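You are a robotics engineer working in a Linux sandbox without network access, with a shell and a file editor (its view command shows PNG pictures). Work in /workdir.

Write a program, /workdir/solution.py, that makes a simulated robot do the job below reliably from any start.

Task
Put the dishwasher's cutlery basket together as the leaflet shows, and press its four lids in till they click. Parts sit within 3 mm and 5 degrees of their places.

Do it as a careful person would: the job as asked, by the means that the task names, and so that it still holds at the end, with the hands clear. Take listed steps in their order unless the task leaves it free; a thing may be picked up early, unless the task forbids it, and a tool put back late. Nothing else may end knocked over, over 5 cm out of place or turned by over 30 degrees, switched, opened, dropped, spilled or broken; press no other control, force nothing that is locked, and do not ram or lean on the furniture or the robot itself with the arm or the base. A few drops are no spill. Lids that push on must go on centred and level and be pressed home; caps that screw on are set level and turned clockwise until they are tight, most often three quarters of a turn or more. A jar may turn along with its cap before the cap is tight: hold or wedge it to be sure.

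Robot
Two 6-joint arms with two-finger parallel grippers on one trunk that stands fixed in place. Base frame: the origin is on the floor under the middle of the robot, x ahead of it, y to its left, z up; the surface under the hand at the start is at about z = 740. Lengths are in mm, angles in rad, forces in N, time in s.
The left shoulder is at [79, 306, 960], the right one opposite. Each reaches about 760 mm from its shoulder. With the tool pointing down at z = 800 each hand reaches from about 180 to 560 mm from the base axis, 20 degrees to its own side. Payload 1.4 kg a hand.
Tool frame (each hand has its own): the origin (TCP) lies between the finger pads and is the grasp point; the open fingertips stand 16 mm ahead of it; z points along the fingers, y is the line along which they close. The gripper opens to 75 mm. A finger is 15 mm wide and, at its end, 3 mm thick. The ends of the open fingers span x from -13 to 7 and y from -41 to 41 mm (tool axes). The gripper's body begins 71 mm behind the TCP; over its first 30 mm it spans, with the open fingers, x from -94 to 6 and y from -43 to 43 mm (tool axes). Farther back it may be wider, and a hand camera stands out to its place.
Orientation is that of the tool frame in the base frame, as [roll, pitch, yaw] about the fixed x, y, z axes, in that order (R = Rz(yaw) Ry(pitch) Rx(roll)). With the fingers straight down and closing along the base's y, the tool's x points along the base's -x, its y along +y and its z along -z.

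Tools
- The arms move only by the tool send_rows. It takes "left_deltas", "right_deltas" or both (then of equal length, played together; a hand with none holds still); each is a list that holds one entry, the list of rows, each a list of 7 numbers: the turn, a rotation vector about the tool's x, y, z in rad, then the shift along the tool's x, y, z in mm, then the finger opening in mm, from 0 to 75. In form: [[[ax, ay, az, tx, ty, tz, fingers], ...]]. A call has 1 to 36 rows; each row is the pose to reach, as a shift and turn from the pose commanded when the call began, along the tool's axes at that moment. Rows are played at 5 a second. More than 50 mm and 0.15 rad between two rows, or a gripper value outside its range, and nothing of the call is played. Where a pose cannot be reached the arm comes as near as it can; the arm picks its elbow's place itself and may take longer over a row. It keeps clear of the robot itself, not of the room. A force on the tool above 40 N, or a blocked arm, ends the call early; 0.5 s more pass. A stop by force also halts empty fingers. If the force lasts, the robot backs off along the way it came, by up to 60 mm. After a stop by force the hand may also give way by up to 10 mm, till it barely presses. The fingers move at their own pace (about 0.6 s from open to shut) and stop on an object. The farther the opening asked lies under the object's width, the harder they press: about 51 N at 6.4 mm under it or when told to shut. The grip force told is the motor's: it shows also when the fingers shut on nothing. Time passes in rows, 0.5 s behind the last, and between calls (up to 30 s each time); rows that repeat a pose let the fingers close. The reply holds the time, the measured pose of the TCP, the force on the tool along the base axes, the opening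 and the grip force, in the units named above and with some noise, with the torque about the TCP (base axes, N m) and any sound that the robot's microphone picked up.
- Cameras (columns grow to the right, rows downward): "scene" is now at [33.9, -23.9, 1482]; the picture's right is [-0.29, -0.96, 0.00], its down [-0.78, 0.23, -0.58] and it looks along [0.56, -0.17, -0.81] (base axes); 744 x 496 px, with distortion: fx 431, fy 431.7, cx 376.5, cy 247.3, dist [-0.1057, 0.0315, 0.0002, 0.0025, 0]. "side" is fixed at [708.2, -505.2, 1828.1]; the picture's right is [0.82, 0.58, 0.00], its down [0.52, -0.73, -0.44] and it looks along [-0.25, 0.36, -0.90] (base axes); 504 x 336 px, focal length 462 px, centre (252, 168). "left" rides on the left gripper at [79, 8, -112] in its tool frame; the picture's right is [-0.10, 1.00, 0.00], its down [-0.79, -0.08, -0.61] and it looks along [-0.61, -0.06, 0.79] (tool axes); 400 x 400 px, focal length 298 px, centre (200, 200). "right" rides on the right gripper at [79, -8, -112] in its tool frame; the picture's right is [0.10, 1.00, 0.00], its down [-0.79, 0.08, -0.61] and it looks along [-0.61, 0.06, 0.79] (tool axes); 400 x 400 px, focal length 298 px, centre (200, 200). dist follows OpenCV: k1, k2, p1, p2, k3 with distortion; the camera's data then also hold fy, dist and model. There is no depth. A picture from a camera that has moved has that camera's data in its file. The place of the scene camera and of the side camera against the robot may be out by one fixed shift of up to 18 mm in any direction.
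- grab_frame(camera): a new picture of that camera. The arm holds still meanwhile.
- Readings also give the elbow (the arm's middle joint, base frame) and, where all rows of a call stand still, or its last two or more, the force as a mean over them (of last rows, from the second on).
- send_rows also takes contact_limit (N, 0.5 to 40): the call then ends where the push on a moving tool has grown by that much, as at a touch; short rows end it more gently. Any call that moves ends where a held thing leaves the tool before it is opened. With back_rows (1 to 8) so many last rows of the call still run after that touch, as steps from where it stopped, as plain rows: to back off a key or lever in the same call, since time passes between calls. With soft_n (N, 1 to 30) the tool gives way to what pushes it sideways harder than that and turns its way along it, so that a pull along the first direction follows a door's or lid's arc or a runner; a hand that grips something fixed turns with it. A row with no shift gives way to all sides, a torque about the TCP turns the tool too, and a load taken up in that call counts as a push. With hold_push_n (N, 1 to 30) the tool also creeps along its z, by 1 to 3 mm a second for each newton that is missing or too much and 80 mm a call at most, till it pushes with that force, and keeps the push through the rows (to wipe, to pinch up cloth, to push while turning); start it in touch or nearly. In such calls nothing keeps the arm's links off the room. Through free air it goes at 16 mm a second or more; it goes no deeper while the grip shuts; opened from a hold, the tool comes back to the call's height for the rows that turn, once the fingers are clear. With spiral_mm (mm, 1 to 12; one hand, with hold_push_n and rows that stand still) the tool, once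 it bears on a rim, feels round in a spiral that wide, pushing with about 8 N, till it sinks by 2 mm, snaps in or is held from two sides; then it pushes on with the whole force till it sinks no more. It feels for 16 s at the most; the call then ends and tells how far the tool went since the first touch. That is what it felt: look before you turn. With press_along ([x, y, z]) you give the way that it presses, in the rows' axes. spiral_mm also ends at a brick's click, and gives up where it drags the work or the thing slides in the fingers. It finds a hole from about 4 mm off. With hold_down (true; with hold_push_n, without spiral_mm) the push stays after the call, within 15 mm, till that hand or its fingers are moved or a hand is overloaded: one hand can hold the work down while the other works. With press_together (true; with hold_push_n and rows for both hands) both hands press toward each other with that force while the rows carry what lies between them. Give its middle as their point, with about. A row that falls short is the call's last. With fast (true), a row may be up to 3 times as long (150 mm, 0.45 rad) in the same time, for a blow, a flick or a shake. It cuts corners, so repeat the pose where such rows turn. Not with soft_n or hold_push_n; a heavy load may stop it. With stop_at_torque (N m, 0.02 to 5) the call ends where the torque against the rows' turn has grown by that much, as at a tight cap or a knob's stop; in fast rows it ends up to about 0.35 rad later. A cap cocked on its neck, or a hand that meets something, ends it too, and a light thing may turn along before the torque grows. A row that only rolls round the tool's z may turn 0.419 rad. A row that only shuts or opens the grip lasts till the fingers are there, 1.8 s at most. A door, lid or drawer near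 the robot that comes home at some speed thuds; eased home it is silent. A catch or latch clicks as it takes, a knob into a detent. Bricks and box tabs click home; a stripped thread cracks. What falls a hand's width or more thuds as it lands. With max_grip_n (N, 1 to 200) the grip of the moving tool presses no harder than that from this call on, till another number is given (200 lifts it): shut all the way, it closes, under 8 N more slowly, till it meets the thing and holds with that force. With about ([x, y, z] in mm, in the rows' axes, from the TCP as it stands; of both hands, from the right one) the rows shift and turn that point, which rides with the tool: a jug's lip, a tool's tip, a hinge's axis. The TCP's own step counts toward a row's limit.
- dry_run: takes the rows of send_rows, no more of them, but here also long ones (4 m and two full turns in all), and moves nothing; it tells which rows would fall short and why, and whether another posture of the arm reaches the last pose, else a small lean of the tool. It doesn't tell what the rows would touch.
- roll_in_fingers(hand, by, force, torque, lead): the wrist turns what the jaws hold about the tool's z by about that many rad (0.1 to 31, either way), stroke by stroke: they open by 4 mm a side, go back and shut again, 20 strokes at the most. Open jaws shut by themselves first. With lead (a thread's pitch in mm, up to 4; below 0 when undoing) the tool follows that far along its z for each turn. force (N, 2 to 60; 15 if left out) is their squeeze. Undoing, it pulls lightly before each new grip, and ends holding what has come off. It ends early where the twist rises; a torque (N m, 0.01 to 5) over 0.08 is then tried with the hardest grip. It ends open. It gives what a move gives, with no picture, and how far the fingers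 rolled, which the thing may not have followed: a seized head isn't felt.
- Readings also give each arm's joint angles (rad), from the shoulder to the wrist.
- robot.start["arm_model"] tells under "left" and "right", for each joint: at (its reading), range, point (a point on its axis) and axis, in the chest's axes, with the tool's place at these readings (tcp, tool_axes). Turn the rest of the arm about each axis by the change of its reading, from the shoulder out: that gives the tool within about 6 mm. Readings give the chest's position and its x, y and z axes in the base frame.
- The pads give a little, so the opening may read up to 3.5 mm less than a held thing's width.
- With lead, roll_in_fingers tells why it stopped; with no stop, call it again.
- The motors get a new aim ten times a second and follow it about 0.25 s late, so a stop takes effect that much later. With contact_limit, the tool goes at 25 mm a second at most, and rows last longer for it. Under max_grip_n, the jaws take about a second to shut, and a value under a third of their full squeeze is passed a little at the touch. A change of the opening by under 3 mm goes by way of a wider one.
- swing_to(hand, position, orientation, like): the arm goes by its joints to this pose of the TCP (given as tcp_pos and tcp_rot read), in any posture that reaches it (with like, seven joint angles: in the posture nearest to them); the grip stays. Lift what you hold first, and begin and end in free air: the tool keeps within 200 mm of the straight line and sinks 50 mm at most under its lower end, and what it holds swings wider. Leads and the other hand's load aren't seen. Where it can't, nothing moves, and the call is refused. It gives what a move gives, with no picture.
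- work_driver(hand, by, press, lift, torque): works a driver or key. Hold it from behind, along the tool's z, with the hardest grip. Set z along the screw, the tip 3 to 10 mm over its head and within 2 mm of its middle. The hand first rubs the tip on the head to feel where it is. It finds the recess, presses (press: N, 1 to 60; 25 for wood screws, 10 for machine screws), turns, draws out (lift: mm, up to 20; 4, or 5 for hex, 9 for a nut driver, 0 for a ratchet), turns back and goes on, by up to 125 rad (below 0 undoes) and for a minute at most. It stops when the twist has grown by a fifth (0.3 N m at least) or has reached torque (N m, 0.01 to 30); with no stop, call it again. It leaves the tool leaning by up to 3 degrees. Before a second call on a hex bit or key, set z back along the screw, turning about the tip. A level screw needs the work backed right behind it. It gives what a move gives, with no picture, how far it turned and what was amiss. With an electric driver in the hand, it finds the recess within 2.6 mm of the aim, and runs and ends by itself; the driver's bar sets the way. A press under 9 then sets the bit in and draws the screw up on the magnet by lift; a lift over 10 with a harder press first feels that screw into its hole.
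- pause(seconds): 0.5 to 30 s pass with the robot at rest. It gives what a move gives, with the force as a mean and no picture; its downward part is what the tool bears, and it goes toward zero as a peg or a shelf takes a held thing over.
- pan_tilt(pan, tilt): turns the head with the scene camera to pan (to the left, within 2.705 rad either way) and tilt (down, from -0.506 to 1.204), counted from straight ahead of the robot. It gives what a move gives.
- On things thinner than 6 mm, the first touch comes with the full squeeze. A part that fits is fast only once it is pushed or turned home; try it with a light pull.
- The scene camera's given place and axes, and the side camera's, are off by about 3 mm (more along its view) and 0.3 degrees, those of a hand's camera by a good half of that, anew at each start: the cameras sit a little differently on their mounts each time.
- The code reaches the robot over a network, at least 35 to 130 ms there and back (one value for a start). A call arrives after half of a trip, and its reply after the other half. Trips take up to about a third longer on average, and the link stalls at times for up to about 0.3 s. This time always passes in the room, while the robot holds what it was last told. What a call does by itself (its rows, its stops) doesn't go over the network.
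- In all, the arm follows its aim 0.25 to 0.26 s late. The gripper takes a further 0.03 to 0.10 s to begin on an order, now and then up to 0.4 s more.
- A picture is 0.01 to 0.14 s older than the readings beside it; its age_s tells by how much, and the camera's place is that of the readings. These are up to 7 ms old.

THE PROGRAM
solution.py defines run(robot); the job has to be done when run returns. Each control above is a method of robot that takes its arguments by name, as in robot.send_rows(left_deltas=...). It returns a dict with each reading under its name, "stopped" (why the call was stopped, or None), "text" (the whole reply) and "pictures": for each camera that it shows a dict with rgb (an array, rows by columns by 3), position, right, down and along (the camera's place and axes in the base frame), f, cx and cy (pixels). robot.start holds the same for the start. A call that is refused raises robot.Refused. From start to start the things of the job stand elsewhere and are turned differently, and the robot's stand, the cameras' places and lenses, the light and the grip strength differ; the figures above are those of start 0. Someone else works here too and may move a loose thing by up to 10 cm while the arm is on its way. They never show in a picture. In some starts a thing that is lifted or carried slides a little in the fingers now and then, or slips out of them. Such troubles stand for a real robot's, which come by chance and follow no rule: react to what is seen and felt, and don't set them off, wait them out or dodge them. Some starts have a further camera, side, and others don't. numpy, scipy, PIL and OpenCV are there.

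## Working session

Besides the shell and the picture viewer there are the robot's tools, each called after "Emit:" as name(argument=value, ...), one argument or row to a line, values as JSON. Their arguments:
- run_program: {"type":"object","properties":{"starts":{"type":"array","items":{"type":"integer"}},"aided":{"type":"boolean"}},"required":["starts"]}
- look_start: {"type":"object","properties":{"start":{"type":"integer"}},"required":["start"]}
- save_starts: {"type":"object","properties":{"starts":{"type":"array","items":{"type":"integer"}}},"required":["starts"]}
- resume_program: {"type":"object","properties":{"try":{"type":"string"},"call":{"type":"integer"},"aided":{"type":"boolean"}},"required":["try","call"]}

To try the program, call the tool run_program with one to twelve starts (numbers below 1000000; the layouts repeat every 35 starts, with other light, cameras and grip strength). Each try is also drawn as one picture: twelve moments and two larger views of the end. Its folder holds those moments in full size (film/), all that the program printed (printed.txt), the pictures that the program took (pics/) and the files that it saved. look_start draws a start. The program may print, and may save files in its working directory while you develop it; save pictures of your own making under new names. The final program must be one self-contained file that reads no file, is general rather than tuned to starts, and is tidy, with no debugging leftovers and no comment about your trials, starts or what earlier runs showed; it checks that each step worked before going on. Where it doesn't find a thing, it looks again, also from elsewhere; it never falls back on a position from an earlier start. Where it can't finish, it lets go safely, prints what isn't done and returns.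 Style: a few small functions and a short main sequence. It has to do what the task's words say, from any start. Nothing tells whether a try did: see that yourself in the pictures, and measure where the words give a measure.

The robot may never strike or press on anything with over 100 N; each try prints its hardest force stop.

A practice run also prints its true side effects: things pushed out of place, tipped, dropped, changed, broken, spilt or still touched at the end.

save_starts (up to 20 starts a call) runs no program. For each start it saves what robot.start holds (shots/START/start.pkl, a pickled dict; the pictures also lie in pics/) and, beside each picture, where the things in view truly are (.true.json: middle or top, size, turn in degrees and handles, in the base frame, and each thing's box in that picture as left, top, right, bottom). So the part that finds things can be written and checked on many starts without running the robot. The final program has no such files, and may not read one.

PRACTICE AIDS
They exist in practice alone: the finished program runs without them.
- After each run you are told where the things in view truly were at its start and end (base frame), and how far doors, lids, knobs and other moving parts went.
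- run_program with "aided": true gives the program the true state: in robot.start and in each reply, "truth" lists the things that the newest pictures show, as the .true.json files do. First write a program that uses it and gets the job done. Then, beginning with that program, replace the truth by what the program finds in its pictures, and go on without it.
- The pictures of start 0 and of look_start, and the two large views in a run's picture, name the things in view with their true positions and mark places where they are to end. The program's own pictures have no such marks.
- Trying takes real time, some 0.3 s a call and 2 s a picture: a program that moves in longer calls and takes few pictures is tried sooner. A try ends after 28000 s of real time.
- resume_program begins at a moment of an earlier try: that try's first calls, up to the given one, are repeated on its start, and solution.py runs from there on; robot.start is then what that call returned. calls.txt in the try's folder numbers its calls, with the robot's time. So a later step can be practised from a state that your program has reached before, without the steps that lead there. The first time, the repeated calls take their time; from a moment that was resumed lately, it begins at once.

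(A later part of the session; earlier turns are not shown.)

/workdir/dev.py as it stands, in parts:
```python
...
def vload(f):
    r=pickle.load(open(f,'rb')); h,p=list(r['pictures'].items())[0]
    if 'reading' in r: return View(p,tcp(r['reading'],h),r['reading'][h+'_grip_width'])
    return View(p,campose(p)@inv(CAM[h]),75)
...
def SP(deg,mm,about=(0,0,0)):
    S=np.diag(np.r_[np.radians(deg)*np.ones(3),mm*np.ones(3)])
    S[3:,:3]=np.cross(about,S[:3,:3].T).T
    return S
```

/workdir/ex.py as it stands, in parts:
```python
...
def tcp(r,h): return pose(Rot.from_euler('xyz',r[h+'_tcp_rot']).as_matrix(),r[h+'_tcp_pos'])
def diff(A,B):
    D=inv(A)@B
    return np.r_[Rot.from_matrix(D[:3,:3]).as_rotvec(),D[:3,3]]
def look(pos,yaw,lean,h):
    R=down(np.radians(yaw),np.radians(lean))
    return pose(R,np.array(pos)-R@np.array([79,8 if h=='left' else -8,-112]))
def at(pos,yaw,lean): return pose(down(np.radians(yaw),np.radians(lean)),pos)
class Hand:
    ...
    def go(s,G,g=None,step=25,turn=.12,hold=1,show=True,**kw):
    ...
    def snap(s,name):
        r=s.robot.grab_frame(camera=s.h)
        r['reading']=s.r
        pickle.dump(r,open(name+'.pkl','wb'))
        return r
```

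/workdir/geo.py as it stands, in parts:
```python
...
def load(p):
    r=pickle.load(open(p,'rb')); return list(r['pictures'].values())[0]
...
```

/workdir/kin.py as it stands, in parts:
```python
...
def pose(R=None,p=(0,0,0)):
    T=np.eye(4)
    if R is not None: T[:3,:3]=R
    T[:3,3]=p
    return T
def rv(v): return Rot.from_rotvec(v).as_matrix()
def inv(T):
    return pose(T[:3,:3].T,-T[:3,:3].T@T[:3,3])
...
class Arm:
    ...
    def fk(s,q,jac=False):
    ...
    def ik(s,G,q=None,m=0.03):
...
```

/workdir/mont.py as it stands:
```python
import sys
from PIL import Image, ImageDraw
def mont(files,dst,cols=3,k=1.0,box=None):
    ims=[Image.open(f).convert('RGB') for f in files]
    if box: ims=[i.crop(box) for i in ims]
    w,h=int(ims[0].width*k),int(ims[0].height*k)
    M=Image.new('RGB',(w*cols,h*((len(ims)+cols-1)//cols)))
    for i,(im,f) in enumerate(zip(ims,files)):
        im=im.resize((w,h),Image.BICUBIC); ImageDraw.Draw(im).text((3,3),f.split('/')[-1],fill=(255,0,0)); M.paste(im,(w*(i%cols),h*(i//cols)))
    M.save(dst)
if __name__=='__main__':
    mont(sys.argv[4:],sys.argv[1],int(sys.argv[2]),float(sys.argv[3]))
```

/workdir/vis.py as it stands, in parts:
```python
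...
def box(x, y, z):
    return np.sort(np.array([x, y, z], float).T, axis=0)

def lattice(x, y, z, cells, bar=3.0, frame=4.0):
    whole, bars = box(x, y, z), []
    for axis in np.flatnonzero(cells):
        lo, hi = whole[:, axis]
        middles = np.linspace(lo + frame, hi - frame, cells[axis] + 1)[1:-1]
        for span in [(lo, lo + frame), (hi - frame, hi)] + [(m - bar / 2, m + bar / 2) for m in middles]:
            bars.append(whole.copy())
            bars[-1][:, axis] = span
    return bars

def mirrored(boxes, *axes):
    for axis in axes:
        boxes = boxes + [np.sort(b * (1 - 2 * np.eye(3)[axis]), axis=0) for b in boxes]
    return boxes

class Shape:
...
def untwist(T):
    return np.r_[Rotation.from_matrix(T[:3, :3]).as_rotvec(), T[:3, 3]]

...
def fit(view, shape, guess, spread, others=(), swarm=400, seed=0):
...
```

Emit:
run_program(
  starts=[4],
  aided=true,
)

```text
start 4: the program crashed; ended at 31 s after 28 calls; force stops 0; side effects: none; picture: runs/005_start4/film.png
truly, at the start (base frame, mm): dishwasher cutlery basket middle [530.0, -61.0, 787.0], turned -89.0 degrees; basket divider middle [512.0, 177.0, 787.0], turned 17.0 degrees; basket divider middle [523.0, 139.0, 787.0], turned 17.0 degrees; basket divider middle [535.0, 101.0, 787.0], turned 17.0 degrees; basket handle middle [561.0, -246.0, 813.0], turned -4.0 degrees; slotted basket lid middle [339.0, 183.0, 751.0], turned 123.0 degrees; slotted basket lid middle [379.0, 33.0, 751.0], turned -54.0 degrees; slotted basket lid middle [345.0, -148.0, 751.0], turned 136.0 degrees; slotted basket lid middle [353.0, -267.0, 751.0], turned 38.0 degrees; gear cover middle [328.0, 501.0, 752.0], turned -90.0 degrees; toothed window arm middle [324.0, 330.0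, 746.0], turned -88.0 degrees; bronze foot bearing middle [425.0, 456.0, 746.0], turned -90.0 degrees; toothed window arm middle [408.0, 330.0, 746.0], turned -93.0 degrees; thumb nut middle [425.0, 516.0, 747.0], turned -90.0 degrees; spacer ring middle [500.0, 311.0, 744.0], turned -90.0 degrees; handle stand middle [561.0, -246.0, 751.0], turned -4.0 degrees
truly, at the end (base frame, mm): dishwasher cutlery basket middle [530.0, -61.0, 787.0], turned -89.0 degrees; basket divider middle [512.0, 177.0, 787.0], turned 17.0 degrees; basket divider middle [523.0, 139.0, 787.0], turned 17.0 degrees; basket divider middle [535.0, 101.0, 787.0], turned 17.0 degrees; basket handle middle [561.0, -246.0, 813.0], turned -4.0 degrees; slotted basket lid middle [339.0, 183.0, 751.0], turned 123.0 degrees; slotted basket lid middle [379.0, 33.0, 751.0], turned -54.0 degrees; slotted basket lid middle [345.0, -148.0, 751.0], turned 136.0 degrees; slotted basket lid middle [353.0, -267.0, 751.0], turned 38.0 degrees; toothed window arm middle [324.0, 330.0, 746.0], turned -88.0 degrees; toothed window arm middle [408.0, 330.0, 746.0], turned -93.0 degrees; gear cover middle [328.0, 501.0, 752.0], turned -90.0 degrees; divider stand middle [523.0, 139.0, 751.0], turned 17.0 degrees; bronze foot bearing middle [425.0, 456.0, 746.0], turned -90.0 degrees; handle stand middle [561.0, -246.0, 751.0], turned -4.0 degrees; spacer ring middle [500.0, 311.0, 744.0], turned -90.0 degrees
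left t 1.8 cmd [ 300.  330. 1000.] off [-1.4  2.  -3.8] [-0.1  0.3  0. ] F [-0.5, -0.3, -1.5] w 75.2 None []
right t 4.4 cmd [400. -60. 930.] off [-0.3 -0.6  2.5] [-0.2  0.3  0.6] F [-3.0, -3.3, -0.8] w 75.1 None []
0 [ -4.   1. -10.  14.  -5.   7.] [-3.6, -3.4, -0.8] [0.02, 0.06, -0.04] 5.3
4 [ 1.  4. -8. 10. -4.  7.] [-3.6, -2.7, -0.2] [0.09, 0.03, -0.01] 6.1
8 [ 3.  6. -1. 14. -2.  8.] [-3.4, -3.7, -1.2] [0.05, 0.01, 0.03] 6.9
12 [12.  6. -0. 15.  9. 12.] [-1.3, -1.6, -1.0] [0.02, -0.04, 0.05] 7.7
16 [12.  9.  6. 17.  9. 12.] [0.4, -0.1, 1.3] [0.01, -0.01, 0.03] 8.6
20 [15. 11. 16. 19.  9. 12.] [2.5, 2.1, 1.8] [-0.01, 0.03, 0.04] 9.4
16 [15. 11. 16. 19. 12. 14.] [-2.4, -2.1, -0.4] [0.08, 0.06, 0.01] 10.2
12 [13. 11. 12. 17. 10. 14.] [0.1, 0.0, 0.6] [-0.01, 0.06, 0.05] 11.0
8 [10. 11. 11. 14.  7. 12.] [-0.9, -0.8, -0.8] [-0.04, 0.04, 0.01] 11.9
4 [ 8. 11. -0.  3.  5. 10.] [2.0, 2.1, 1.3] [-0.03, 0.02, -0.04] 12.7
0 [ 3. 11. -5.  3.  3.  8.] [4.0, 4.3, 0.8] [-0.02, 0.04, -0.01] 13.6
-4 [-1.  9. -7.  1.  0.  0.] [0.2, 1.2, -1.3] [0.0, -0.02, -0.07] 14.4
-8 [-4.  6. -7.  0.  0. -2.] [-3.2, -1.6, -2.6] [-0.02, -0.02, -0.01] 15.2
-12 [ -8.   4. -14.  -4.  -2.  -7.] [5.3, 5.1, 0.1] [-0.05, 0.06, -0.03] 16.0
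-16 [-15.  -3. -14.  -9. -12. -11.] [-0.6, 0.4, 0.1] [-0.05, -0.03, -0.08] 16.9
-20 [-16.  -6. -14. -13. -16. -16.] [-0.5, 0.6, -1.9] [-0.09, 0.03, -0.06] 17.7
-16 [-13.  -8. -14. -14. -14. -16.] [-2.8, -2.1, -1.6] [0.02, -0.02, 0.04] 18.6
-12 [-13.  -8. -12. -11. -14. -16.] [-0.3, -0.1, -0.5] [0.02, 0.0, 0.0] 19.4
-8 [ -9.  -8. -12.  -2.  -9.  -9.] [0.5, -1.6, 0.4] [0.06, 0.02, 0.01] 20.2
-4 [ -8.  -8. -10.  -4.  -7.  -9.] [1.1, 0.4, 1.2] [0.0, 0.03, 0.04] 21.1
0 [-4. -8. -3. -2. -4. -9.] [1.9, 0.5, 2.1] [0.0, 0.07, 0.05] 21.9
[-1.62150414 -8.24684654 -1.34965929 -1.86419626 -3.80980936 -6.97919683]
dither 20 [-1.  1. -0.  3.  0.  0.] [-0.5 -0.5 -0.5]
Traceback (most recent call last):
  File "solution.py", line 25, in run
    r=robot.send_rows(right_deltas=[rows]);R.cmd=G
Refused: row 1 steps farther than a row can; nothing moved
```

```bash
cd /workdir; cat > solution.py <<'E'
import sys; sys.path.insert(0,'/workdir')
from ex import *
import itertools
def Q(r,h): return np.array(r[h+'_joint angles'])[[0,1,3,4,5,6]]
def settle(H,G,amp,n,rep=1):
    q0,_=H.arm.ik(G);J=H.arm.fk(q0,True)[1]
    A=amp*np.array([.6,1.2,1,1,1,1])*1e-3
    S=np.array([(1,)+s for s in itertools.product((1,-1),repeat=5)])*A
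    d=S[np.argmin(np.linalg.norm(S@J[:3].T,axis=1))]
    rows=[]
    for i in range(n): rows+=[[float(x) for x in diff(H.cmd,H.arm.fk(q0+d*(1-.8*i/n)*(-1)**i))]+[H.g]]*rep
    rows+=[[float(x) for x in diff(H.cmd,G)]+[H.g]]
    H.r=H.robot.send_rows(**{H.h+'_deltas':[rows]});H.cmd=G
    return (Q(H.r,H.h)-q0)*1e3,(tcp(H.r,H.h)-G)[:3,3],np.linalg.norm(J[:3]@d)
def run(robot):
    np.set_printoptions(linewidth=200,suppress=True)
    R=Hand(robot,'right');L=Hand(robot,'left')
    L.go(at([300,330,1000],0,0))
    G=at([400,-60,930],20,15)
    R.go(G)
    rng=np.random.default_rng(0)
    for amp,n,rep in [(0,1,1),(10,8,1),(15,8,1),(20,8,1),(20,14,1),(28,12,1),(12,8,2),(16,8,2)]:
        E=[];P=[]
        for k in range(5):
            R.go(pose(G[:3,:3]@rv(rng.normal(size=3)*.03),G[:3,3]+rng.normal(size=3)*8),show=False,hold=0)
            R.go(G,show=False,hold=0)
            e,p,m=settle(R,G,amp,n,rep);E.append(e);P.append(p)
        print(amp,n,rep,round(m,1),'q',np.mean(E,0).round(1),np.std(E,0).round(1),'p',np.mean(P,0).round(1),np.std(P,0).round(1))
    B=[t for t in robot.start['truth'] if 'cutlery' in t['name']][0]
    x,y,_=B['centre']
    R.go(at([x-20,y-100,900],0,15),g=30);R.snap('b0')
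    R.go(at([x-20,y-100,835],0,15));R.snap('b1')
    R.go(R.cmd,g=0,hold=3);R.snap('b2')
    R.go(at([x-20,y-100,890],0,15),step=10);R.snap('b3')
    R.go(at([x-60,y-100,890],-35,15),step=10);R.snap('b4')
    r=R.go(at([x-60,y-100,830],-35,15),step=5);R.snap('b5')
    R.go(R.cmd,g=30,hold=3)
    R.go(at([x-60,y-100,920],-35,15));R.snap('b6')
E
```

```text
(no output)
```

Emit:
run_program(
  starts=[4],
  aided=true,
)

```text
start 4: the program ran to its end; ended at 206 s after 137 calls; force stops 0; side effects: none; picture: runs/006_start4/film.png
truly, at the start (base frame, mm): dishwasher cutlery basket middle [530.0, -61.0, 787.0], turned -89.0 degrees; basket divider middle [512.0, 177.0, 787.0], turned 17.0 degrees; basket divider middle [523.0, 139.0, 787.0], turned 17.0 degrees; basket divider middle [535.0, 101.0, 787.0], turned 17.0 degrees; basket handle middle [561.0, -246.0, 813.0], turned -4.0 degrees; slotted basket lid middle [339.0, 183.0, 751.0], turned 123.0 degrees; slotted basket lid middle [379.0, 33.0, 751.0], turned -54.0 degrees; slotted basket lid middle [345.0, -148.0, 751.0], turned 136.0 degrees; slotted basket lid middle [353.0, -267.0, 751.0], turned 38.0 degrees; gear cover middle [328.0, 501.0, 752.0], turned -90.0 degrees; toothed window arm middle [324.0, 330.0, 746.0], turned -88.0 degrees; bronze foot bearing middle [425.0, 456.0, 746.0], turned -90.0 degrees; toothed window arm middle [408.0, 330.0, 746.0], turned -93.0 degrees; thumb nut middle [425.0, 516.0, 747.0], turned -90.0 degrees; spacer ring middle [500.0, 311.0, 744.0], turned -90.0 degrees; handle stand middle [561.0, -246.0, 751.0], turned -4.0 degrees
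truly, at the end (base frame, mm): dishwasher cutlery basket middle [594.0, -78.0, 787.0], turned -89.0 degrees; basket divider middle [512.0, 177.0, 787.0], turned 17.0 degrees; basket divider middle [523.0, 139.0, 787.0], turned 17.0 degrees; basket divider middle [535.0, 101.0, 787.0], turned 17.0 degrees; basket handle middle [561.0, -246.0, 813.0], turned -4.0 degrees; slotted basket lid middle [339.0, 183.0, 751.0], turned 123.0 degrees; slotted basket lid middle [345.0, -148.0, 751.0], turned 136.0 degrees; slotted basket lid middle [353.0, -267.0, 751.0], turned 38.0 degrees; handle stand middle [561.0, -246.0, 751.0], turned -4.0 degrees; toothed window arm middle [324.0, 330.0, 746.0], turned -88.0 degrees; toothed window arm middle [408.0, 330.0, 746.0], turned -93.0 degrees; gear cover middle [328.0, 501.0, 752.0], turned -90.0 degrees; bronze foot bearing middle [425.0, 456.0, 746.0], turned -90.0 degrees; spacer ring middle [500.0, 311.0, 744.0], turned -90.0 degrees; spacer ring middle [500.0, 253.0, 744.0], turned -90.0 degrees; thumb nut middle [425.0, 516.0, 747.0], turned -90.0 degrees
left t 1.8 cmd [ 300.  330. 1000.] off [-1.9  1.9 -4.4] [-0.1  0.5  0. ] F [0.0, -0.3, -1.5] w 75.2 None []
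right t 4.4 cmd [400. -60. 930.] off [-1.3 -0.5  2.8] [-0.2  0.4  0.5] F [-3.1, -3.3, -0.8] w 75.1 None []
0 1 1 0.0 q [ 0.6  1.2 -4.5  5.7  0.8 -1.2] [4.7 8.5 7.  6.5 3.8 5.3] p [-0.2 -0.2  0.8] [1.8 0.8 2.5]
10 8 1 2.3 q [ 0.2  1.2  2.5 -1.1 -1.   0. ] [1.9 4.  2.  1.6 2.  1.9] p [-0.3 -0.3 -0.9] [0.8 0.7 1.3]
15 8 1 3.4 q [-1.2 -0.2  0.7  0.1 -1.  -0.2] [0.5 3.1 4.5 4.  2.4 1.5] p [ 0.2 -0.7 -0.1] [0.3 0.3 1.6]
20 8 1 4.6 q [-0.   2.6 -1.7  0.5 -0.6  1.6] [2.3 1.  3.1 3.3 2.  1.7] p [ 0.1  0.1 -0.6] [0.9 0.8 0.8]
20 14 1 4.6 q [-1.2  1.   0.5  0.1 -1.6  0.2] [0.5 1.9 3.9 3.8 2.2 1.6] p [ 0.  -0.7 -0.5] [0.2 0.2 0.7]
28 12 1 6.4 q [ 1.   1.6 -0.9  2.9 -1.   4.6] [2.  3.1 4.1 2.7 2.  2. ] p [-0.8  0.1 -0.3] [0.5 0.6 0.8]
12 8 2 2.7 q [ 1.4 -2.8  0.5  1.1  0.6  1. ] [1.8 1.5 2.5 3.  0.8 2.3] p [-0.4  0.1  0.9] [0.8 0.3 0.6]
16 8 2 3.6 q [ 0.2  2.6  1.1 -1.7 -1.   1.4] [1.  1.9 3.8 2.7 1.  1.9] p [-0.1  0.2 -1.2] [1.1 0.6 1. ]
right t 191.8 cmd [ 510. -161.  900.] off [-0.9  1.   2.7] [-0.3 -0.3 -0.4] F [-5.4, -1.5, -1.5] w 30.7 None []
right t 193.4 cmd [ 510. -161.  835.] off [0.  1.8 6.6] [-0.3 -0.5 -0.3] F [-0.2, 0.0, 1.3] w 30.7 None []
right t 195.3 cmd [ 510. -161.  835.] off [0.1 2.  5.7] [-0.3 -0.5 -0.3] F [0.7, 0.8, 1.2] w 0.1 None []
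right t 197.4 cmd [ 510. -161.  890.] off [ -2.7   0.8 -10.5] [ 0.1  1.1 -0.4] F [1.5, 0.2, -2.2] w 0.1 None []
right t 199.6 cmd [ 470. -161.  890.] off [ 2.9 -0.5 -4. ] [-0.   0.3 -0.2] F [4.8, 0.9, 0.8] w 0.1 None []
right t 202.9 cmd [ 470. -161.  830.] off [1.7 0.9 5.2] [-0.7 -0.2 -0. ] F [-1.8, -0.4, 2.1] w 0.1 None []
right t 204.7 cmd [ 470. -161.  830.] off [1.8 0.3 4.7] [-0.6 -0.2  0.1] F [-0.3, -0.4, 2.2] w 29.9 None []
right t 206.3 cmd [ 470. -161.  920.] off [-1.5  1.  -8.9] [ 0.7  0.9 -0.3] F [-1.2, -0.9, -2.7] w 29.9 None []
```

```bash
cd /workdir; python3 mont.py v/a.png 4 .8 $(ls runs/006_start4/pics/*_right.png); python3 - <<'E'
import pickle
for i in (0,1,6):
    r=pickle.load(open(f'/workdir/runs/006_start4/b{i}.pkl','rb'));print([t['centre'] for t in r['truth'] if 'cutlery' in t['name']])
E
```

```text
[[591.0, -78.0, 787.0]]
[[594.0, -78.0, 787.0]]
[[594.0, -78.0, 787.0]]
```

View /workdir/v/a.png

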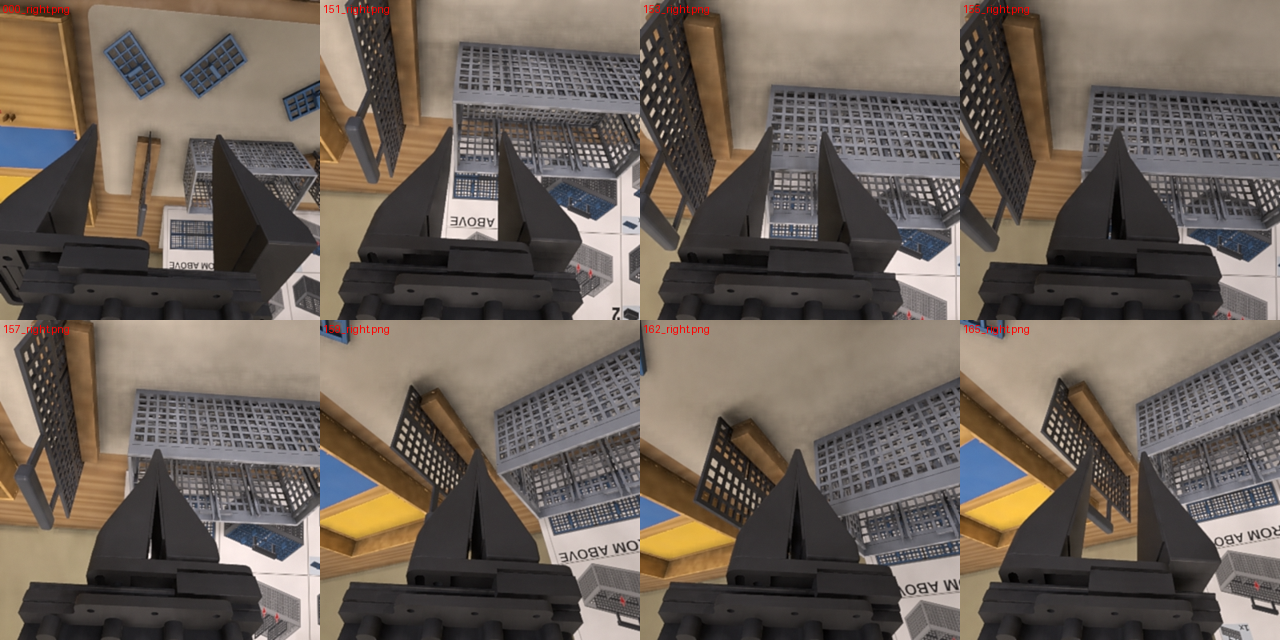

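```bash
cd /workdir; cat > solution.py <<'E'
import sys; sys.path.insert(0,'/workdir')
from ex import *
def run(robot):
    np.set_printoptions(linewidth=200,suppress=True)
    H={'right':Hand(robot,'right'),'left':Hand(robot,'left')}
    rng=np.random.default_rng(0)
    B=[t for t in robot.start['truth'] if 'cutlery' in t['name']][0]
    H['left'].go(at([280,400,1000],0,0),show=False);H['right'].go(at([280,-400,1000],0,0),show=False)
    for h,sg in (('left',1),('right',-1)):
        A=H[h];k=0
        while k<12:
            x,y,_=B['centre']
            rad=np.degrees(np.arctan2(y-300*sg,x-60))
            yaw=rad+rng.uniform(-70,70);lean=rng.uniform(-5,25)
            z=rng.uniform(905,970)
            d=(z+100-800)*np.tan(np.radians(lean+22))
            G=look((x-d*np.cos(np.radians(yaw)),y-d*np.sin(np.radians(yaw)),0),yaw,lean,h);G[2,3]=z
            if A.arm.ik(G)[1]>.5 or G[0,3]>490 or G[0,3]<280: continue
            A.go(G,show=False,step=40,turn=.14);r=A.snap(f'{h}{k}');k+=1
            B=([t for t in r['truth'] if 'cutlery' in t['name']]+[B])[0]
        if h=='left': A.go(at([280,400,1000],0,0),show=False)
    R=H['right'];x,y,_=B['centre'];a=np.radians(B['yaw'])
    if abs(abs(B['yaw'])-90)<30:
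        u=np.array([np.cos(a),np.sin(a)]);u*=-np.sign(u[1]);p=np.array([x,y])+100*u;hd=np.degrees(np.arctan2(u[1],u[0]))+90
        R.go(at([*p,900],hd,15),g=34);R.snap('b0')
        R.go(at([*p,828],hd,15));R.snap('b1')
        R.go(R.cmd,g=0,hold=3);R.snap('b2')
        R.go(at([*p,890],hd,15),step=10);R.snap('b3')
        R.go(at([*(p+[-50,20]),890],hd+38,15),step=10);R.snap('b4')
        r=R.go(at([*(p+[-50,20]),828],hd+38,15),step=5);R.snap('b5')
        R.go(R.cmd,g=30,hold=3)
        R.go(at([*(p+[-50,20]),920],hd+38,15));R.snap('b6')
E
```

```text
(no output)
```

Emit:
run_program(
  starts=[19,26,8,13],
  aided=true,
)

```text
start 19: the program ran to its end; ended at 62 s after 51 calls; force stops 0; side effects: none; picture: runs/007_start19/film.png
truly, at the start (base frame, mm): dishwasher cutlery basket middle [417.0, -144.0, 787.0], turned -178.0 degrees; basket divider middle [461.0, 181.0, 787.0], turned 28.0 degrees; basket divider middle [480.0, 146.0, 787.0], turned 28.0 degrees; basket divider middle [499.0, 111.0, 787.0], turned 28.0 degrees; basket handle middle [405.0, -282.0, 813.0], turned -6.0 degrees; slotted basket lid middle [326.0, 154.0, 751.0], turned -4.0 degrees; slotted basket lid middle [277.0, -5.0, 751.0], turned -128.0 degrees; slotted basket lid middle [240.0, -160.0, 751.0], turned 59.0 degrees; slotted basket lid middle [228.0, -269.0, 751.0], turned 18.0 degrees; toothed window arm middle [308.0, 330.0, 746.0], turned -93.0 degrees; bronze foot bearing middle [325.0, 456.0, 746.0], turned -90.0 degrees; handle stand middle [405.0, -282.0, 751.0], turned -6.0 degrees; toothed window arm middle [224.0, 330.0, 746.0], turned -88.0 degrees; gear cover middle [228.0, 501.0, 752.0], turned -90.0 degrees; thumb nut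 middle [325.0, 516.0, 747.0], turned -90.0 degrees; spacer ring middle [400.0, 311.0, 744.0], turned -90.0 degrees
truly, at the end (base frame, mm): dishwasher cutlery basket middle [417.0, -144.0, 787.0], turned -178.0 degrees; basket divider middle [461.0, 181.0, 787.0], turned 28.0 degrees; basket divider middle [480.0, 146.0, 787.0], turned 28.0 degrees; basket divider middle [499.0, 111.0, 787.0], turned 28.0 degrees; basket handle middle [405.0, -282.0, 813.0], turned -6.0 degrees; slotted basket lid middle [326.0, 154.0, 751.0], turned -4.0 degrees; slotted basket lid middle [277.0, -5.0, 751.0], turned -128.0 degrees; slotted basket lid middle [240.0, -160.0, 751.0], turned 59.0 degrees; slotted basket lid middle [228.0, -269.0, 751.0], turned 18.0 degrees; handle stand middle [405.0, -282.0, 751.0], turned -6.0 degrees; toothed window arm middle [308.0, 330.0, 746.0], turned -93.0 degrees; bronze foot bearing middle [325.0, 456.0, 746.0], turned -90.0 degrees; toothed window arm middle [224.0, 330.0, 746.0], turned -88.0 degrees; gear cover middle [228.0, 501.0, 752.0], turned -90.0 degrees; thumb nut middle [325.0, 516.0, 747.0], turned -90.0 degrees; spacer ring middle [400.0, 311.0, 744.0], turned -90.0 degrees

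start 26: the program ran to its end; ended at 83 s after 66 calls; force stops 0; side effects: none; picture: runs/007_start26/film.png
truly, at the start (base frame, mm): dishwasher cutlery basket middle [485.0, -10.0, 787.0], turned -90.0 degrees; basket divider middle [488.0, 259.0, 787.0], turned 3.0 degrees; basket divider middle [490.0, 219.0, 787.0], turned 3.0 degrees; basket divider middle [493.0, 179.0, 787.0], turned 3.0 degrees; basket handle middle [464.0, -181.0, 813.0], turned 2.0 degrees; slotted basket lid middle [299.0, 267.0, 751.0], turned 141.0 degrees; slotted basket lid middle [343.0, 94.0, 751.0], turned -147.0 degrees; slotted basket lid middle [310.0, -20.0, 751.0], turned 16.0 degrees; slotted basket lid middle [286.0, -177.0, 751.0], turned 34.0 degrees; handle stand middle [464.0, -181.0, 751.0], turned 2.0 degrees; divider stand middle [490.0, 219.0, 751.0], turned 3.0 degrees; spacer ring middle [450.0, 353.0, 744.0], turned -90.0 degrees; bamboo linen tray middle [450.0, -405.0, 762.0], turned -90.0 degrees; track shoe middle [510.0, 353.0, 746.0], turned -90.0 degrees; toothed window arm middle [273.0, 430.0, 746.0], turned -88.0 degrees; toothed window arm middle [357.0, 430.0, 746.0], turned -93.0 degrees
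truly, at the end (base frame, mm): dishwasher cutlery basket middle [378.0, -14.0, 800.0], turned -55.0 degrees; basket divider middle [488.0, 259.0, 787.0], turned 3.0 degrees; basket divider middle [490.0, 219.0, 787.0], turned 3.0 degrees; basket divider middle [493.0, 179.0, 787.0], turned 3.0 degrees; basket handle middle [464.0, -181.0, 813.0], turned 2.0 degrees; slotted basket lid middle [299.0, 267.0, 751.0], turned 141.0 degrees; slotted basket lid middle [339.0, 100.0, 751.0], turned -145.0 degrees; slotted basket lid middle [309.0, -19.0, 751.0], turned 16.0 degrees; slotted basket lid middle [286.0, -177.0, 751.0], turned 34.0 degrees; handle stand middle [464.0, -181.0, 751.0], turned 2.0 degrees; toothed window arm middle [273.0, 430.0, 746.0], turned -88.0 degrees; toothed window arm middle [357.0, 430.0, 746.0], turned -93.0 degrees; gear cover middle [278.0, 601.0, 752.0], turned -90.0 degrees; track shoe middle [510.0, 411.0, 746.0], turned -90.0 degrees; thumb nut middle [375.0, 616.0, 747.0], turned -90.0 degrees; bamboo linen tray middle [450.0, -405.0, 762.0], turned -90.0 degrees
right t 68.5 cmd [ 485. -110.  900.] off [ 0.1 -1.5  3.5] [-0.5 -0.7 -0.2] F [-6.7, -2.8, -1.7] w 33.9 None []
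right t 70.0 cmd [ 485. -110.  828.] off [1.7 0.8 7.6] [-0.5 -0.7 -0. ] F [0.7, 1.0, 1.8] w 33.9 None []
right t 71.8 cmd [ 485. -110.  828.] off [2.4 3.7 7.9] [-1.3 -0.7 -0.1] F [-0.2, -0.3, 2.0] w 6.2 None []
right t 74.1 cmd [ 485. -110.  890.] off [ -4.7  -3.2 -14.5] [ 1.2  2.2 -0.3] F [-1.1, -0.2, -2.8] w 6.1 None []
right t 76.2 cmd [435. -90. 890.] off [ 0.  -5.8 -8.7] [1.  1.6 0.7] F [7.6, 4.3, -0.1] w 6.1 None []
right t 79.7 cmd [435. -90. 828.] off [ 3.1  1.1 20.4] [-0.7 -1.6  0.1] F [1.3, -1.3, 6.7] w 6.6 None []
right t 81.4 cmd [435. -90. 828.] off [2.4 1.1 7.6] [-0.5 -0.6 -0. ] F [1.7, -0.3, 1.9] w 29.5 None []
right t 83.0 cmd [435. -90. 920.] off [-1.7 -0.8 -8.3] [-0.7  0.9 -0. ] F [1.1, -0.4, -1.9] w 29.5 None []

start 8: the program ran to its end; ended at 79 s after 66 calls; force stops 0; side effects: none; picture: runs/007_start8/film.png
truly, at the start (base frame, mm): dishwasher cutlery basket middle [489.0, -47.0, 787.0], turned -94.0 degrees; basket divider middle [459.0, 221.0, 787.0], turned 36.0 degrees; basket divider middle [482.0, 188.0, 787.0], turned 36.0 degrees; basket divider middle [506.0, 156.0, 787.0], turned 36.0 degrees; basket handle middle [560.0, -221.0, 813.0], turned -7.0 degrees; slotted basket lid middle [341.0, 229.0, 751.0], turned -157.0 degrees; slotted basket lid middle [355.0, 105.0, 751.0], turned 77.0 degrees; slotted basket lid middle [292.0, -46.0, 751.0], turned 156.0 degrees; slotted basket lid middle [303.0, -221.0, 751.0], turned -61.0 degrees; toothed window arm middle [274.0, 380.0, 746.0], turned -88.0 degrees; gear cover middle [278.0, 551.0, 752.0], turned -90.0 degrees; toothed window arm middle [358.0, 380.0, 746.0], turned -93.0 degrees; bronze foot bearing middle [375.0, 506.0, 746.0], turned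 -90.0 degrees; thumb nut middle [375.0, 566.0, 747.0], turned -90.0 degrees; spacer ring middle [450.0, 361.0, 744.0], turned -90.0 degrees; handle stand middle [560.0, -221.0, 751.0], turned -7.0 degrees
truly, at the end (base frame, mm): dishwasher cutlery basket middle [384.0, -50.0, 793.0], turned -57.0 degrees; basket divider middle [459.0, 221.0, 787.0], turned 36.0 degrees; basket divider middle [482.0, 188.0, 787.0], turned 36.0 degrees; basket divider middle [506.0, 156.0, 787.0], turned 36.0 degrees; basket handle middle [560.0, -221.0, 813.0], turned -7.0 degrees; slotted basket lid middle [341.0, 229.0, 751.0], turned -157.0 degrees; slotted basket lid middle [355.0, 105.0, 751.0], turned 77.0 degrees; slotted basket lid middle [292.0, -46.0, 751.0], turned 156.0 degrees; slotted basket lid middle [303.0, -221.0, 751.0], turned -61.0 degrees; handle stand middle [560.0, -221.0, 751.0], turned -7.0 degrees; toothed window arm middle [274.0, 380.0, 746.0], turned -88.0 degrees; toothed window arm middle [358.0, 380.0, 746.0], turned -93.0 degrees; gear cover middle [278.0, 551.0, 752.0], turned -90.0 degrees; leaflet middle [682.0, 63.0, 873.0], turned -90.0 degrees; bamboo linen tray middle [450.0, -455.0, 762.0], turned -90.0 degrees; divider stand middle [482.0, 188.0, 751.0], turned 36.0 degrees
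right t 63.8 cmd [ 482.  -146.8  900. ] off [-0.8  2.2  2.4] [-0.7 -0.5 -0.3] F [-4.5, -1.9, -1.4] w 34.3 None []
right t 65.2 cmd [ 482.  -146.8  828. ] off [1.7 2.4 6.7] [-0.6 -0.6 -0.1] F [-0.2, 0.1, 1.7] w 34.3 None []
right t 67.1 cmd [ 482.  -146.8  828. ] off [1.9 2.6 6. ] [-0.7 -0.7  0.1] F [-0.1, 0.4, 2.0] w 6.9 None []
right t 69.4 cmd [ 482.  -146.8  890. ] off [ -6.1  -2.5 -14.3] [ 1.2  2.  -0.2] F [-0.6, -0.2, -3.9] w 6.9 None []
right t 71.4 cmd [ 432.  -126.8  890. ] off [ 0.5 -4.6 -8. ] [1.  1.3 0.3] F [5.5, 2.3, -1.1] w 6.9 None []
right t 74.9 cmd [ 432.  -126.8  828. ] off [ 2.3  0.1 12.6] [ 0.2 -0.8  0.1] F [0.2, -0.1, 4.6] w 6.9 None []
right t 77.0 cmd [ 432.  -126.8  828. ] off [ 2.4 -0.5 13.3] [ 0.2 -0.8  0.1] F [0.2, -0.3, 0.7] w 30.6 None []
right t 78.6 cmd [ 432.  -126.8  920. ] off [-1.  -1.7 -6.9] [-0.2  1.   0.2] F [-0.2, -0.7, -2.3] w 30.6 None []

start 13: the program ran to its end; ended at 61 s after 51 calls; force stops 0; side effects: none; picture: runs/007_start13/film.png
truly, at the start (base frame, mm): dishwasher cutlery basket middle [469.0, 32.0, 787.0], turned 179.0 degrees; basket divider middle [449.0, 292.0, 787.0], turned 5.0 degrees; basket divider middle [453.0, 252.0, 787.0], turned 5.0 degrees; basket divider middle [456.0, 212.0, 787.0], turned 5.0 degrees; basket handle middle [478.0, -86.0, 813.0], turned -8.0 degrees; slotted basket lid middle [318.0, 280.0, 751.0], turned -74.0 degrees; slotted basket lid middle [286.0, 120.0, 751.0], turned 75.0 degrees; slotted basket lid middle [275.0, -42.0, 751.0], turned -81.0 degrees; slotted basket lid middle [341.0, -198.0, 751.0], turned 168.0 degrees; toothed window arm middle [274.0, 430.0, 746.0], turned -88.0 degrees; gear cover middle [278.0, 601.0, 752.0],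 turned -90.0 degrees; toothed window arm middle [358.0, 430.0, 746.0], turned -93.0 degrees; handle stand middle [478.0, -86.0, 751.0], turned -8.0 degrees; bronze foot bearing middle [375.0, 556.0, 746.0], turned -90.0 degrees; thumb nut middle [375.0, 616.0, 747.0], turned -90.0 degrees; spacer ring middle [450.0, 411.0, 744.0], turned -90.0 degrees
truly, at the end (base frame, mm): dishwasher cutlery basket middle [469.0, 32.0, 787.0], turned 179.0 degrees; basket divider middle [449.0, 292.0, 787.0], turned 5.0 degrees; basket divider middle [453.0, 252.0, 787.0], turned 5.0 degrees; basket divider middle [456.0, 212.0, 787.0], turned 5.0 degrees; basket handle middle [478.0, -86.0, 813.0], turned -8.0 degrees; slotted basket lid middle [318.0, 280.0, 751.0], turned -74.0 degrees; slotted basket lid middle [286.0, 120.0, 751.0], turned 75.0 degrees; slotted basket lid middle [275.0, -42.0, 751.0], turned -81.0 degrees; slotted basket lid middle [341.0, -198.0, 751.0], turned 168.0 degrees; handle stand middle [478.0, -86.0, 751.0], turned -8.0 degrees; toothed window arm middle [274.0, 430.0, 746.0], turned -88.0 degrees; toothed window arm middle [358.0, 430.0, 746.0], turned -93.0 degrees; spacer ring middle [450.0, 411.0, 744.0], turned -90.0 degrees; spacer ring middle [450.0, 353.0, 744.0], turned -90.0 degrees; bronze foot bearing middle [375.0, 556.0, 746.0], turned -90.0 degrees; gear cover middle [278.0, 601.0, 752.0], turned -90.0 degrees
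```

```bash
cd /workdir; cat >> dev.py <<'E'
def Z(deg,p): return pose(rv([0,0,np.radians(deg)]),p)
def truth(f,name): return [Z(t['yaw'],[*t['centre'][:2],t['foot_top_z'][0]]) for t in pickle.load(open(f,'rb'))['truth'] if name in t['name']]
E
cat > shapes.py <<'E'
from vis import *
def basket_boxes():
    boxes = lattice((-101, 101), (-55, 55), (0, 3), (24, 13, 0))
    boxes += mirrored(lattice((-101, 101), (52.5, 55), (3, 83), (20, 0, 7)) + [box((-101, 101), (52.5, 55), (83, 95))], 1)
    boxes += mirrored(lattice((98.5, 101), (-52.5, 52.5), (3, 83), (0, 10, 7)) + [box((98.5, 101), (-55, 55), (83, 95))], 0)
    rails = [box((2.1, 4.6), (48, 52.5), (3, 92)), box((44.65, 47.15), (48, 52.5), (3, 83)),
             box((51.35, 53.85), (48, 52.5), (3, 83)), box((94, 98.5), (2.1, 4.6), (3, 83))]
    ledges = [box((4.6, 20), (48.5, 52.5), (82, 86)), box((94.5, 98.5), (20, 52.5), (82, 86))]
    return boxes + mirrored(rails + ledges, 0, 1)
def divider_boxes():
    thick = (-1.5, 1.5)
    return lattice((-51.5, 51.5), thick, (0, 41), (10, 0, 3)) + mirrored(lattice((2.5, 51.5), thick, (41, 83), (4, 0, 4)), 0)
def handle_boxes():
    thick = (-1.5, 1.5)
    legs = lattice((2.5, 46.75), thick, (0, 43), (4, 0, 4)) + lattice((51.75, 97.5), thick, (0, 43), (4, 0, 4))
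    return (lattice((-97.5, 97.5), thick, (43, 92), (20, 0, 4)) + [box((-39, 39), (-4.5, 4.5), (122, 133.5))]
            + mirrored(legs + [box((28, 36), thick, (92, 122))], 0))
def lid_boxes():
    return lattice((-45.5, 45.5), (-24.5, 24.5), (0, 8), (6, 3, 0)) + [box((-3.5, 3.5), (-12, 12), (8, 22))]
BASKET, DIVIDER, HANDLE, LID = (Shape(b) for b in (basket_boxes(), divider_boxes(), handle_boxes(), lid_boxes()))
E
sed -i 's/cells, bar=3.0, frame=4.0/cells, bar=2.6, frame=4.0/' vis.py
cat > c1.py <<'E'
from dev import *
from shapes import *
import sys
np.set_printoptions(linewidth=200,suppress=True)
out={}
for s in (19,26,8,13):
    for h in ('left','right'):
        print(s,h)
        for k in range(12):
            f=f'runs/007_start{s}/{h}{k}.pkl';v=vload(f);B=truth(f,'cutlery')
            if not B: continue
            B=B[0]
            W,sc,q=fit(v,BASKET,B,SP(2.5,5,(0,0,95)))
            r=pickle.load(open(f,'rb'))['reading'];Q=np.array(r[h+'_joint angles'])[[0,1,3,4,5,6]]
            true=B@inv(W)@v.tool
            out[s,h,k]=(Q,v.tool,true,q)
            print('  ',Q.round(2),'dp',(true-v.tool)[:3,3].round(1),'rot(tool)',np.degrees(untwist(inv(v.tool)@true)[:3]).round(1),round(sc),round(q,2))
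pickle.dump(out,open('v/cal.pkl','wb'))
E
python3 c1.py > v/c1.txt; head -53 v/c1.txt
```

```text
19 left
   [0.96 0.81 0.82 1.22 1.66 0.31] dp [-0.  -5.5 -3.7] rot(tool) [-0.4 -1.  -0.3] 57 0.29
   [ 0.72  0.84  0.77  1.31  1.28 -0.93] dp [-3.2 -6.1 -1.8] rot(tool) [-1.4  0.3  0.2] 58 0.3
   [ 0.9   0.44  1.36  0.97  1.56 -0.03] dp [-1.1 -5.9 -2.5] rot(tool) [-0.9 -0.9 -0.1] 37 0.24
   [ 0.79  0.81  0.95  1.1   1.33 -0.7 ] dp [-3.1 -5.8 -2.3] rot(tool) [-1.4  0.1  0.2] 81 0.32
   [ 0.7   0.76  1.    1.14  1.26 -0.87] dp [-2.  -5.3 -2.5] rot(tool) [-1.4  0.3  0.1] 59 0.3
   [ 0.86  0.47  1.43  0.84  1.49 -0.17] dp [-0.1 -5.5 -2.2] rot(tool) [-1.  -0.5 -0. ] 45 0.26
   [ 0.86  0.73  0.92  1.2   1.5  -0.22] dp [-0.4 -5.3 -2.7] rot(tool) [-1.1 -0.7 -0.2] 54 0.28
   [ 0.6   0.75  0.84  1.35  1.19 -1.11] dp [-3.  -6.  -0.8] rot(tool) [-1.4  0.5  0.2] 39 0.27
   [1.08 0.84 0.84 1.2  1.88 0.88] dp [-0.4 -4.5 -4.3] rot(tool) [ 0.1 -1.1 -0.5] 50 0.29
   [ 0.86  0.64  1.13  1.04  1.5  -0.24] dp [-2.4 -6.7 -3.2] rot(tool) [-1.1 -0.6  0.1] 57 0.3
   [0.96 0.73 1.08 0.99 1.67 0.27] dp [ 0.1 -4.7 -3.9] rot(tool) [-0.5 -1.  -0.3] 68 0.31
   [ 0.86  0.68  1.22  0.88  1.48 -0.24] dp [-2.7 -6.2 -3.2] rot(tool) [-1.2 -0.5  0.1] 76 0.33
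19 right
   [ 0.36  0.31  1.53  1.22  1.48 -0.82] dp [ 0.7 -1.6  6.5] rot(tool) [1.6 1.7 0.5] 58 0.3
   [0.4  0.49 1.46 1.14 1.66 1.19] dp [1.  0.1 4.5] rot(tool) [ 0.7 -1.8  0.7] 104 0.4
   [ 0.43  0.45  1.39  1.25  1.55 -0.35] dp [ 1.4 -0.8  5.4] rot(tool) [2.1 0.9 0.5] 80 0.39
   [ 0.48  0.48  1.3   1.37  1.58 -1.02] dp [ 1.2 -0.   6.4] rot(tool) [1.4 1.8 0.6] 66 0.32
   [0.44 0.47 1.43 1.2  1.67 1.1 ] dp [0.7 1.5 4.4] rot(tool) [ 0.9 -1.6  0.5] 87 0.39
   [0.44 0.46 1.35 1.3  1.6  0.49] dp [1.1 0.9 4.6] rot(tool) [ 1.9 -0.8  0.4] 66 0.35
   [ 0.36  0.35  1.62  1.09  1.43 -0.98] dp [-0.2 -0.4  5.4] rot(tool) [1.3 2.  0.2] 82 0.33
   [ 0.44  0.44  1.52  1.14  1.5  -1.17] dp [ 0.5 -1.1  6.3] rot(tool) [1.1 2.1 0.6] 99 0.35
   [ 0.13  0.17  1.75  1.1   1.26 -1.19] dp [-1.  -2.7  4.8] rot(tool) [0.9 2.  0.3] 50 0.29
   [-0.01  0.26  1.62  1.24  1.18 -1.53] dp [-1.4 -2.5  4.8] rot(tool) [0.2 2.2 0.2] 38 0.26
   [ 0.47  0.48  1.47  1.14  1.53 -0.83] dp [ 1.1 -0.5  6.5] rot(tool) [1.5 1.7 0.4] 110 0.38
   [ 0.35  0.17  1.89  0.84  1.44 -0.46] dp [-1.2 -1.1  4.9] rot(tool) [1.9 1.  0.2] 75 0.33
26 left
   [0.7  0.58 1.21 1.07 1.66 0.32] dp [-0.6  5.5 -0.4] rot(tool) [ 0.2  2.3 -1.3] 54 0.28
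   [0.78 0.98 0.64 1.39 1.88 1.19] dp [ 0.5  7.  -1.4] rot(tool) [-1.4  1.9 -0.8] 81 0.32
   [ 0.44  0.6   1.18  1.14  1.27 -0.94] dp [-1.7  3.8  0.1] rot(tool) [ 1.9  0.7 -1.8] 39 0.23
   [ 0.5   0.84  0.73  1.43  1.34 -1.03] dp [-1.   5.4 -0.1] rot(tool) [ 1.9  0.6 -2. ] 44 0.25
   [ 0.64  0.27  1.59  0.92  1.55 -0.03] dp [-0.8  4.8 -0.8] rot(tool) [ 0.9  2.2 -1.5] 34 0.24
   [ 0.62  0.83  0.85  1.26  1.5  -0.34] dp [-1.4  4.5 -0. ] rot(tool) [ 1.5  1.9 -1.4] 72 0.32
   [ 0.39  0.78  0.8   1.44  1.25 -1.23] dp [-2.2  3.3  0.1] rot(tool) [ 1.8  0.  -2. ] 35 0.23
   [ 0.5   0.63  1.29  0.96  1.31 -0.73] dp [-0.7  5.8 -1.1] rot(tool) [ 1.8  1.1 -2. ] 55 0.27
   [ 0.42  0.56  1.32  1.01  1.25 -0.9 ] dp [-1.8  4.1 -0.9] rot(tool) [ 1.8  0.7 -1.9] 47 0.28
   [ 0.58  0.3   1.66  0.78  1.48 -0.18] dp [-0.7  5.2 -1.4] rot(tool) [ 1.1  2.  -1.7] 46 0.28
   [ 0.61  0.61  1.05  1.24  1.52 -0.2 ] dp [0.  5.4 0. ] rot(tool) [ 1.3  2.  -1.7] 40 0.24
   [0.64 0.8  0.78 1.36 1.56 0.  ] dp [ 0.2  6.1 -0.2] rot(tool) [ 1.   2.1 -1.5] 56 0.3
26 right
   [0.67 0.48 1.32 1.05 1.65 0.26] dp [ 1.8 -0.4 -4.6] rot(tool) [1.9 0.1 2.2] 61 0.32
   [ 0.38  0.71  1.13  1.16  1.18 -1.23] dp [-3.6  0.9 -4.9] rot(tool) [-0.3  2.6  2.3] 65 0.32
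   [ 0.25  0.53  1.21  1.26  1.17 -1.22] dp [-3.1  0.9 -4.7] rot(tool) [-0.3  2.5  2.3] 23 0.19
   [0.94 0.56 1.16 1.25 1.96 1.16] dp [ 6.1 -2.  -4.1] rot(tool) [ 1.  -1.6  1.9] 45 0.3
   [ 0.58  0.98  0.58  1.45  1.46 -0.8 ] dp [-2.2  0.6 -4.3] rot(tool) [0.8 2.4 2.1] 97 0.42
   [ 0.41  0.55  1.36  1.    1.26 -0.88] dp [-1.8  0.  -5.6] rot(tool) [0.6 2.4 2.4] 56 0.3
   [0.71 1.03 0.55 1.47 1.84 1.26] dp [ 5.4 -3.3 -4.9] rot(tool) [ 0.7 -1.5  2. ] 110 0.41
   [ 0.54  0.81  0.74  1.46  1.46 -0.68] dp [-1.5  1.  -3.8] rot(tool) [1.  2.4 2.1] 57 0.32
   [0.77 0.87 0.84 1.3  1.9  1.21] dp [ 5.2 -2.9 -4.7] rot(tool) [ 0.8 -1.6  1.9] 91 0.37
   [0.68 0.79 0.89 1.29 1.7  0.59] dp [ 2.   0.4 -6.1] rot(tool) [ 1.8 -0.5  1.9] 79 0.33
   [ 0.56  0.84  0.82  1.32  1.43 -0.78] dp [-1.8  0.8 -4.6] rot(tool) [0.7 2.4 2.1] 90 0.41
   [0.68 0.42 1.46 0.94 1.66 0.28] dp [ 2.3 -0.9 -5.8] rot(tool) [1.9 0.1 2.2] 57 0.31
8 left
```

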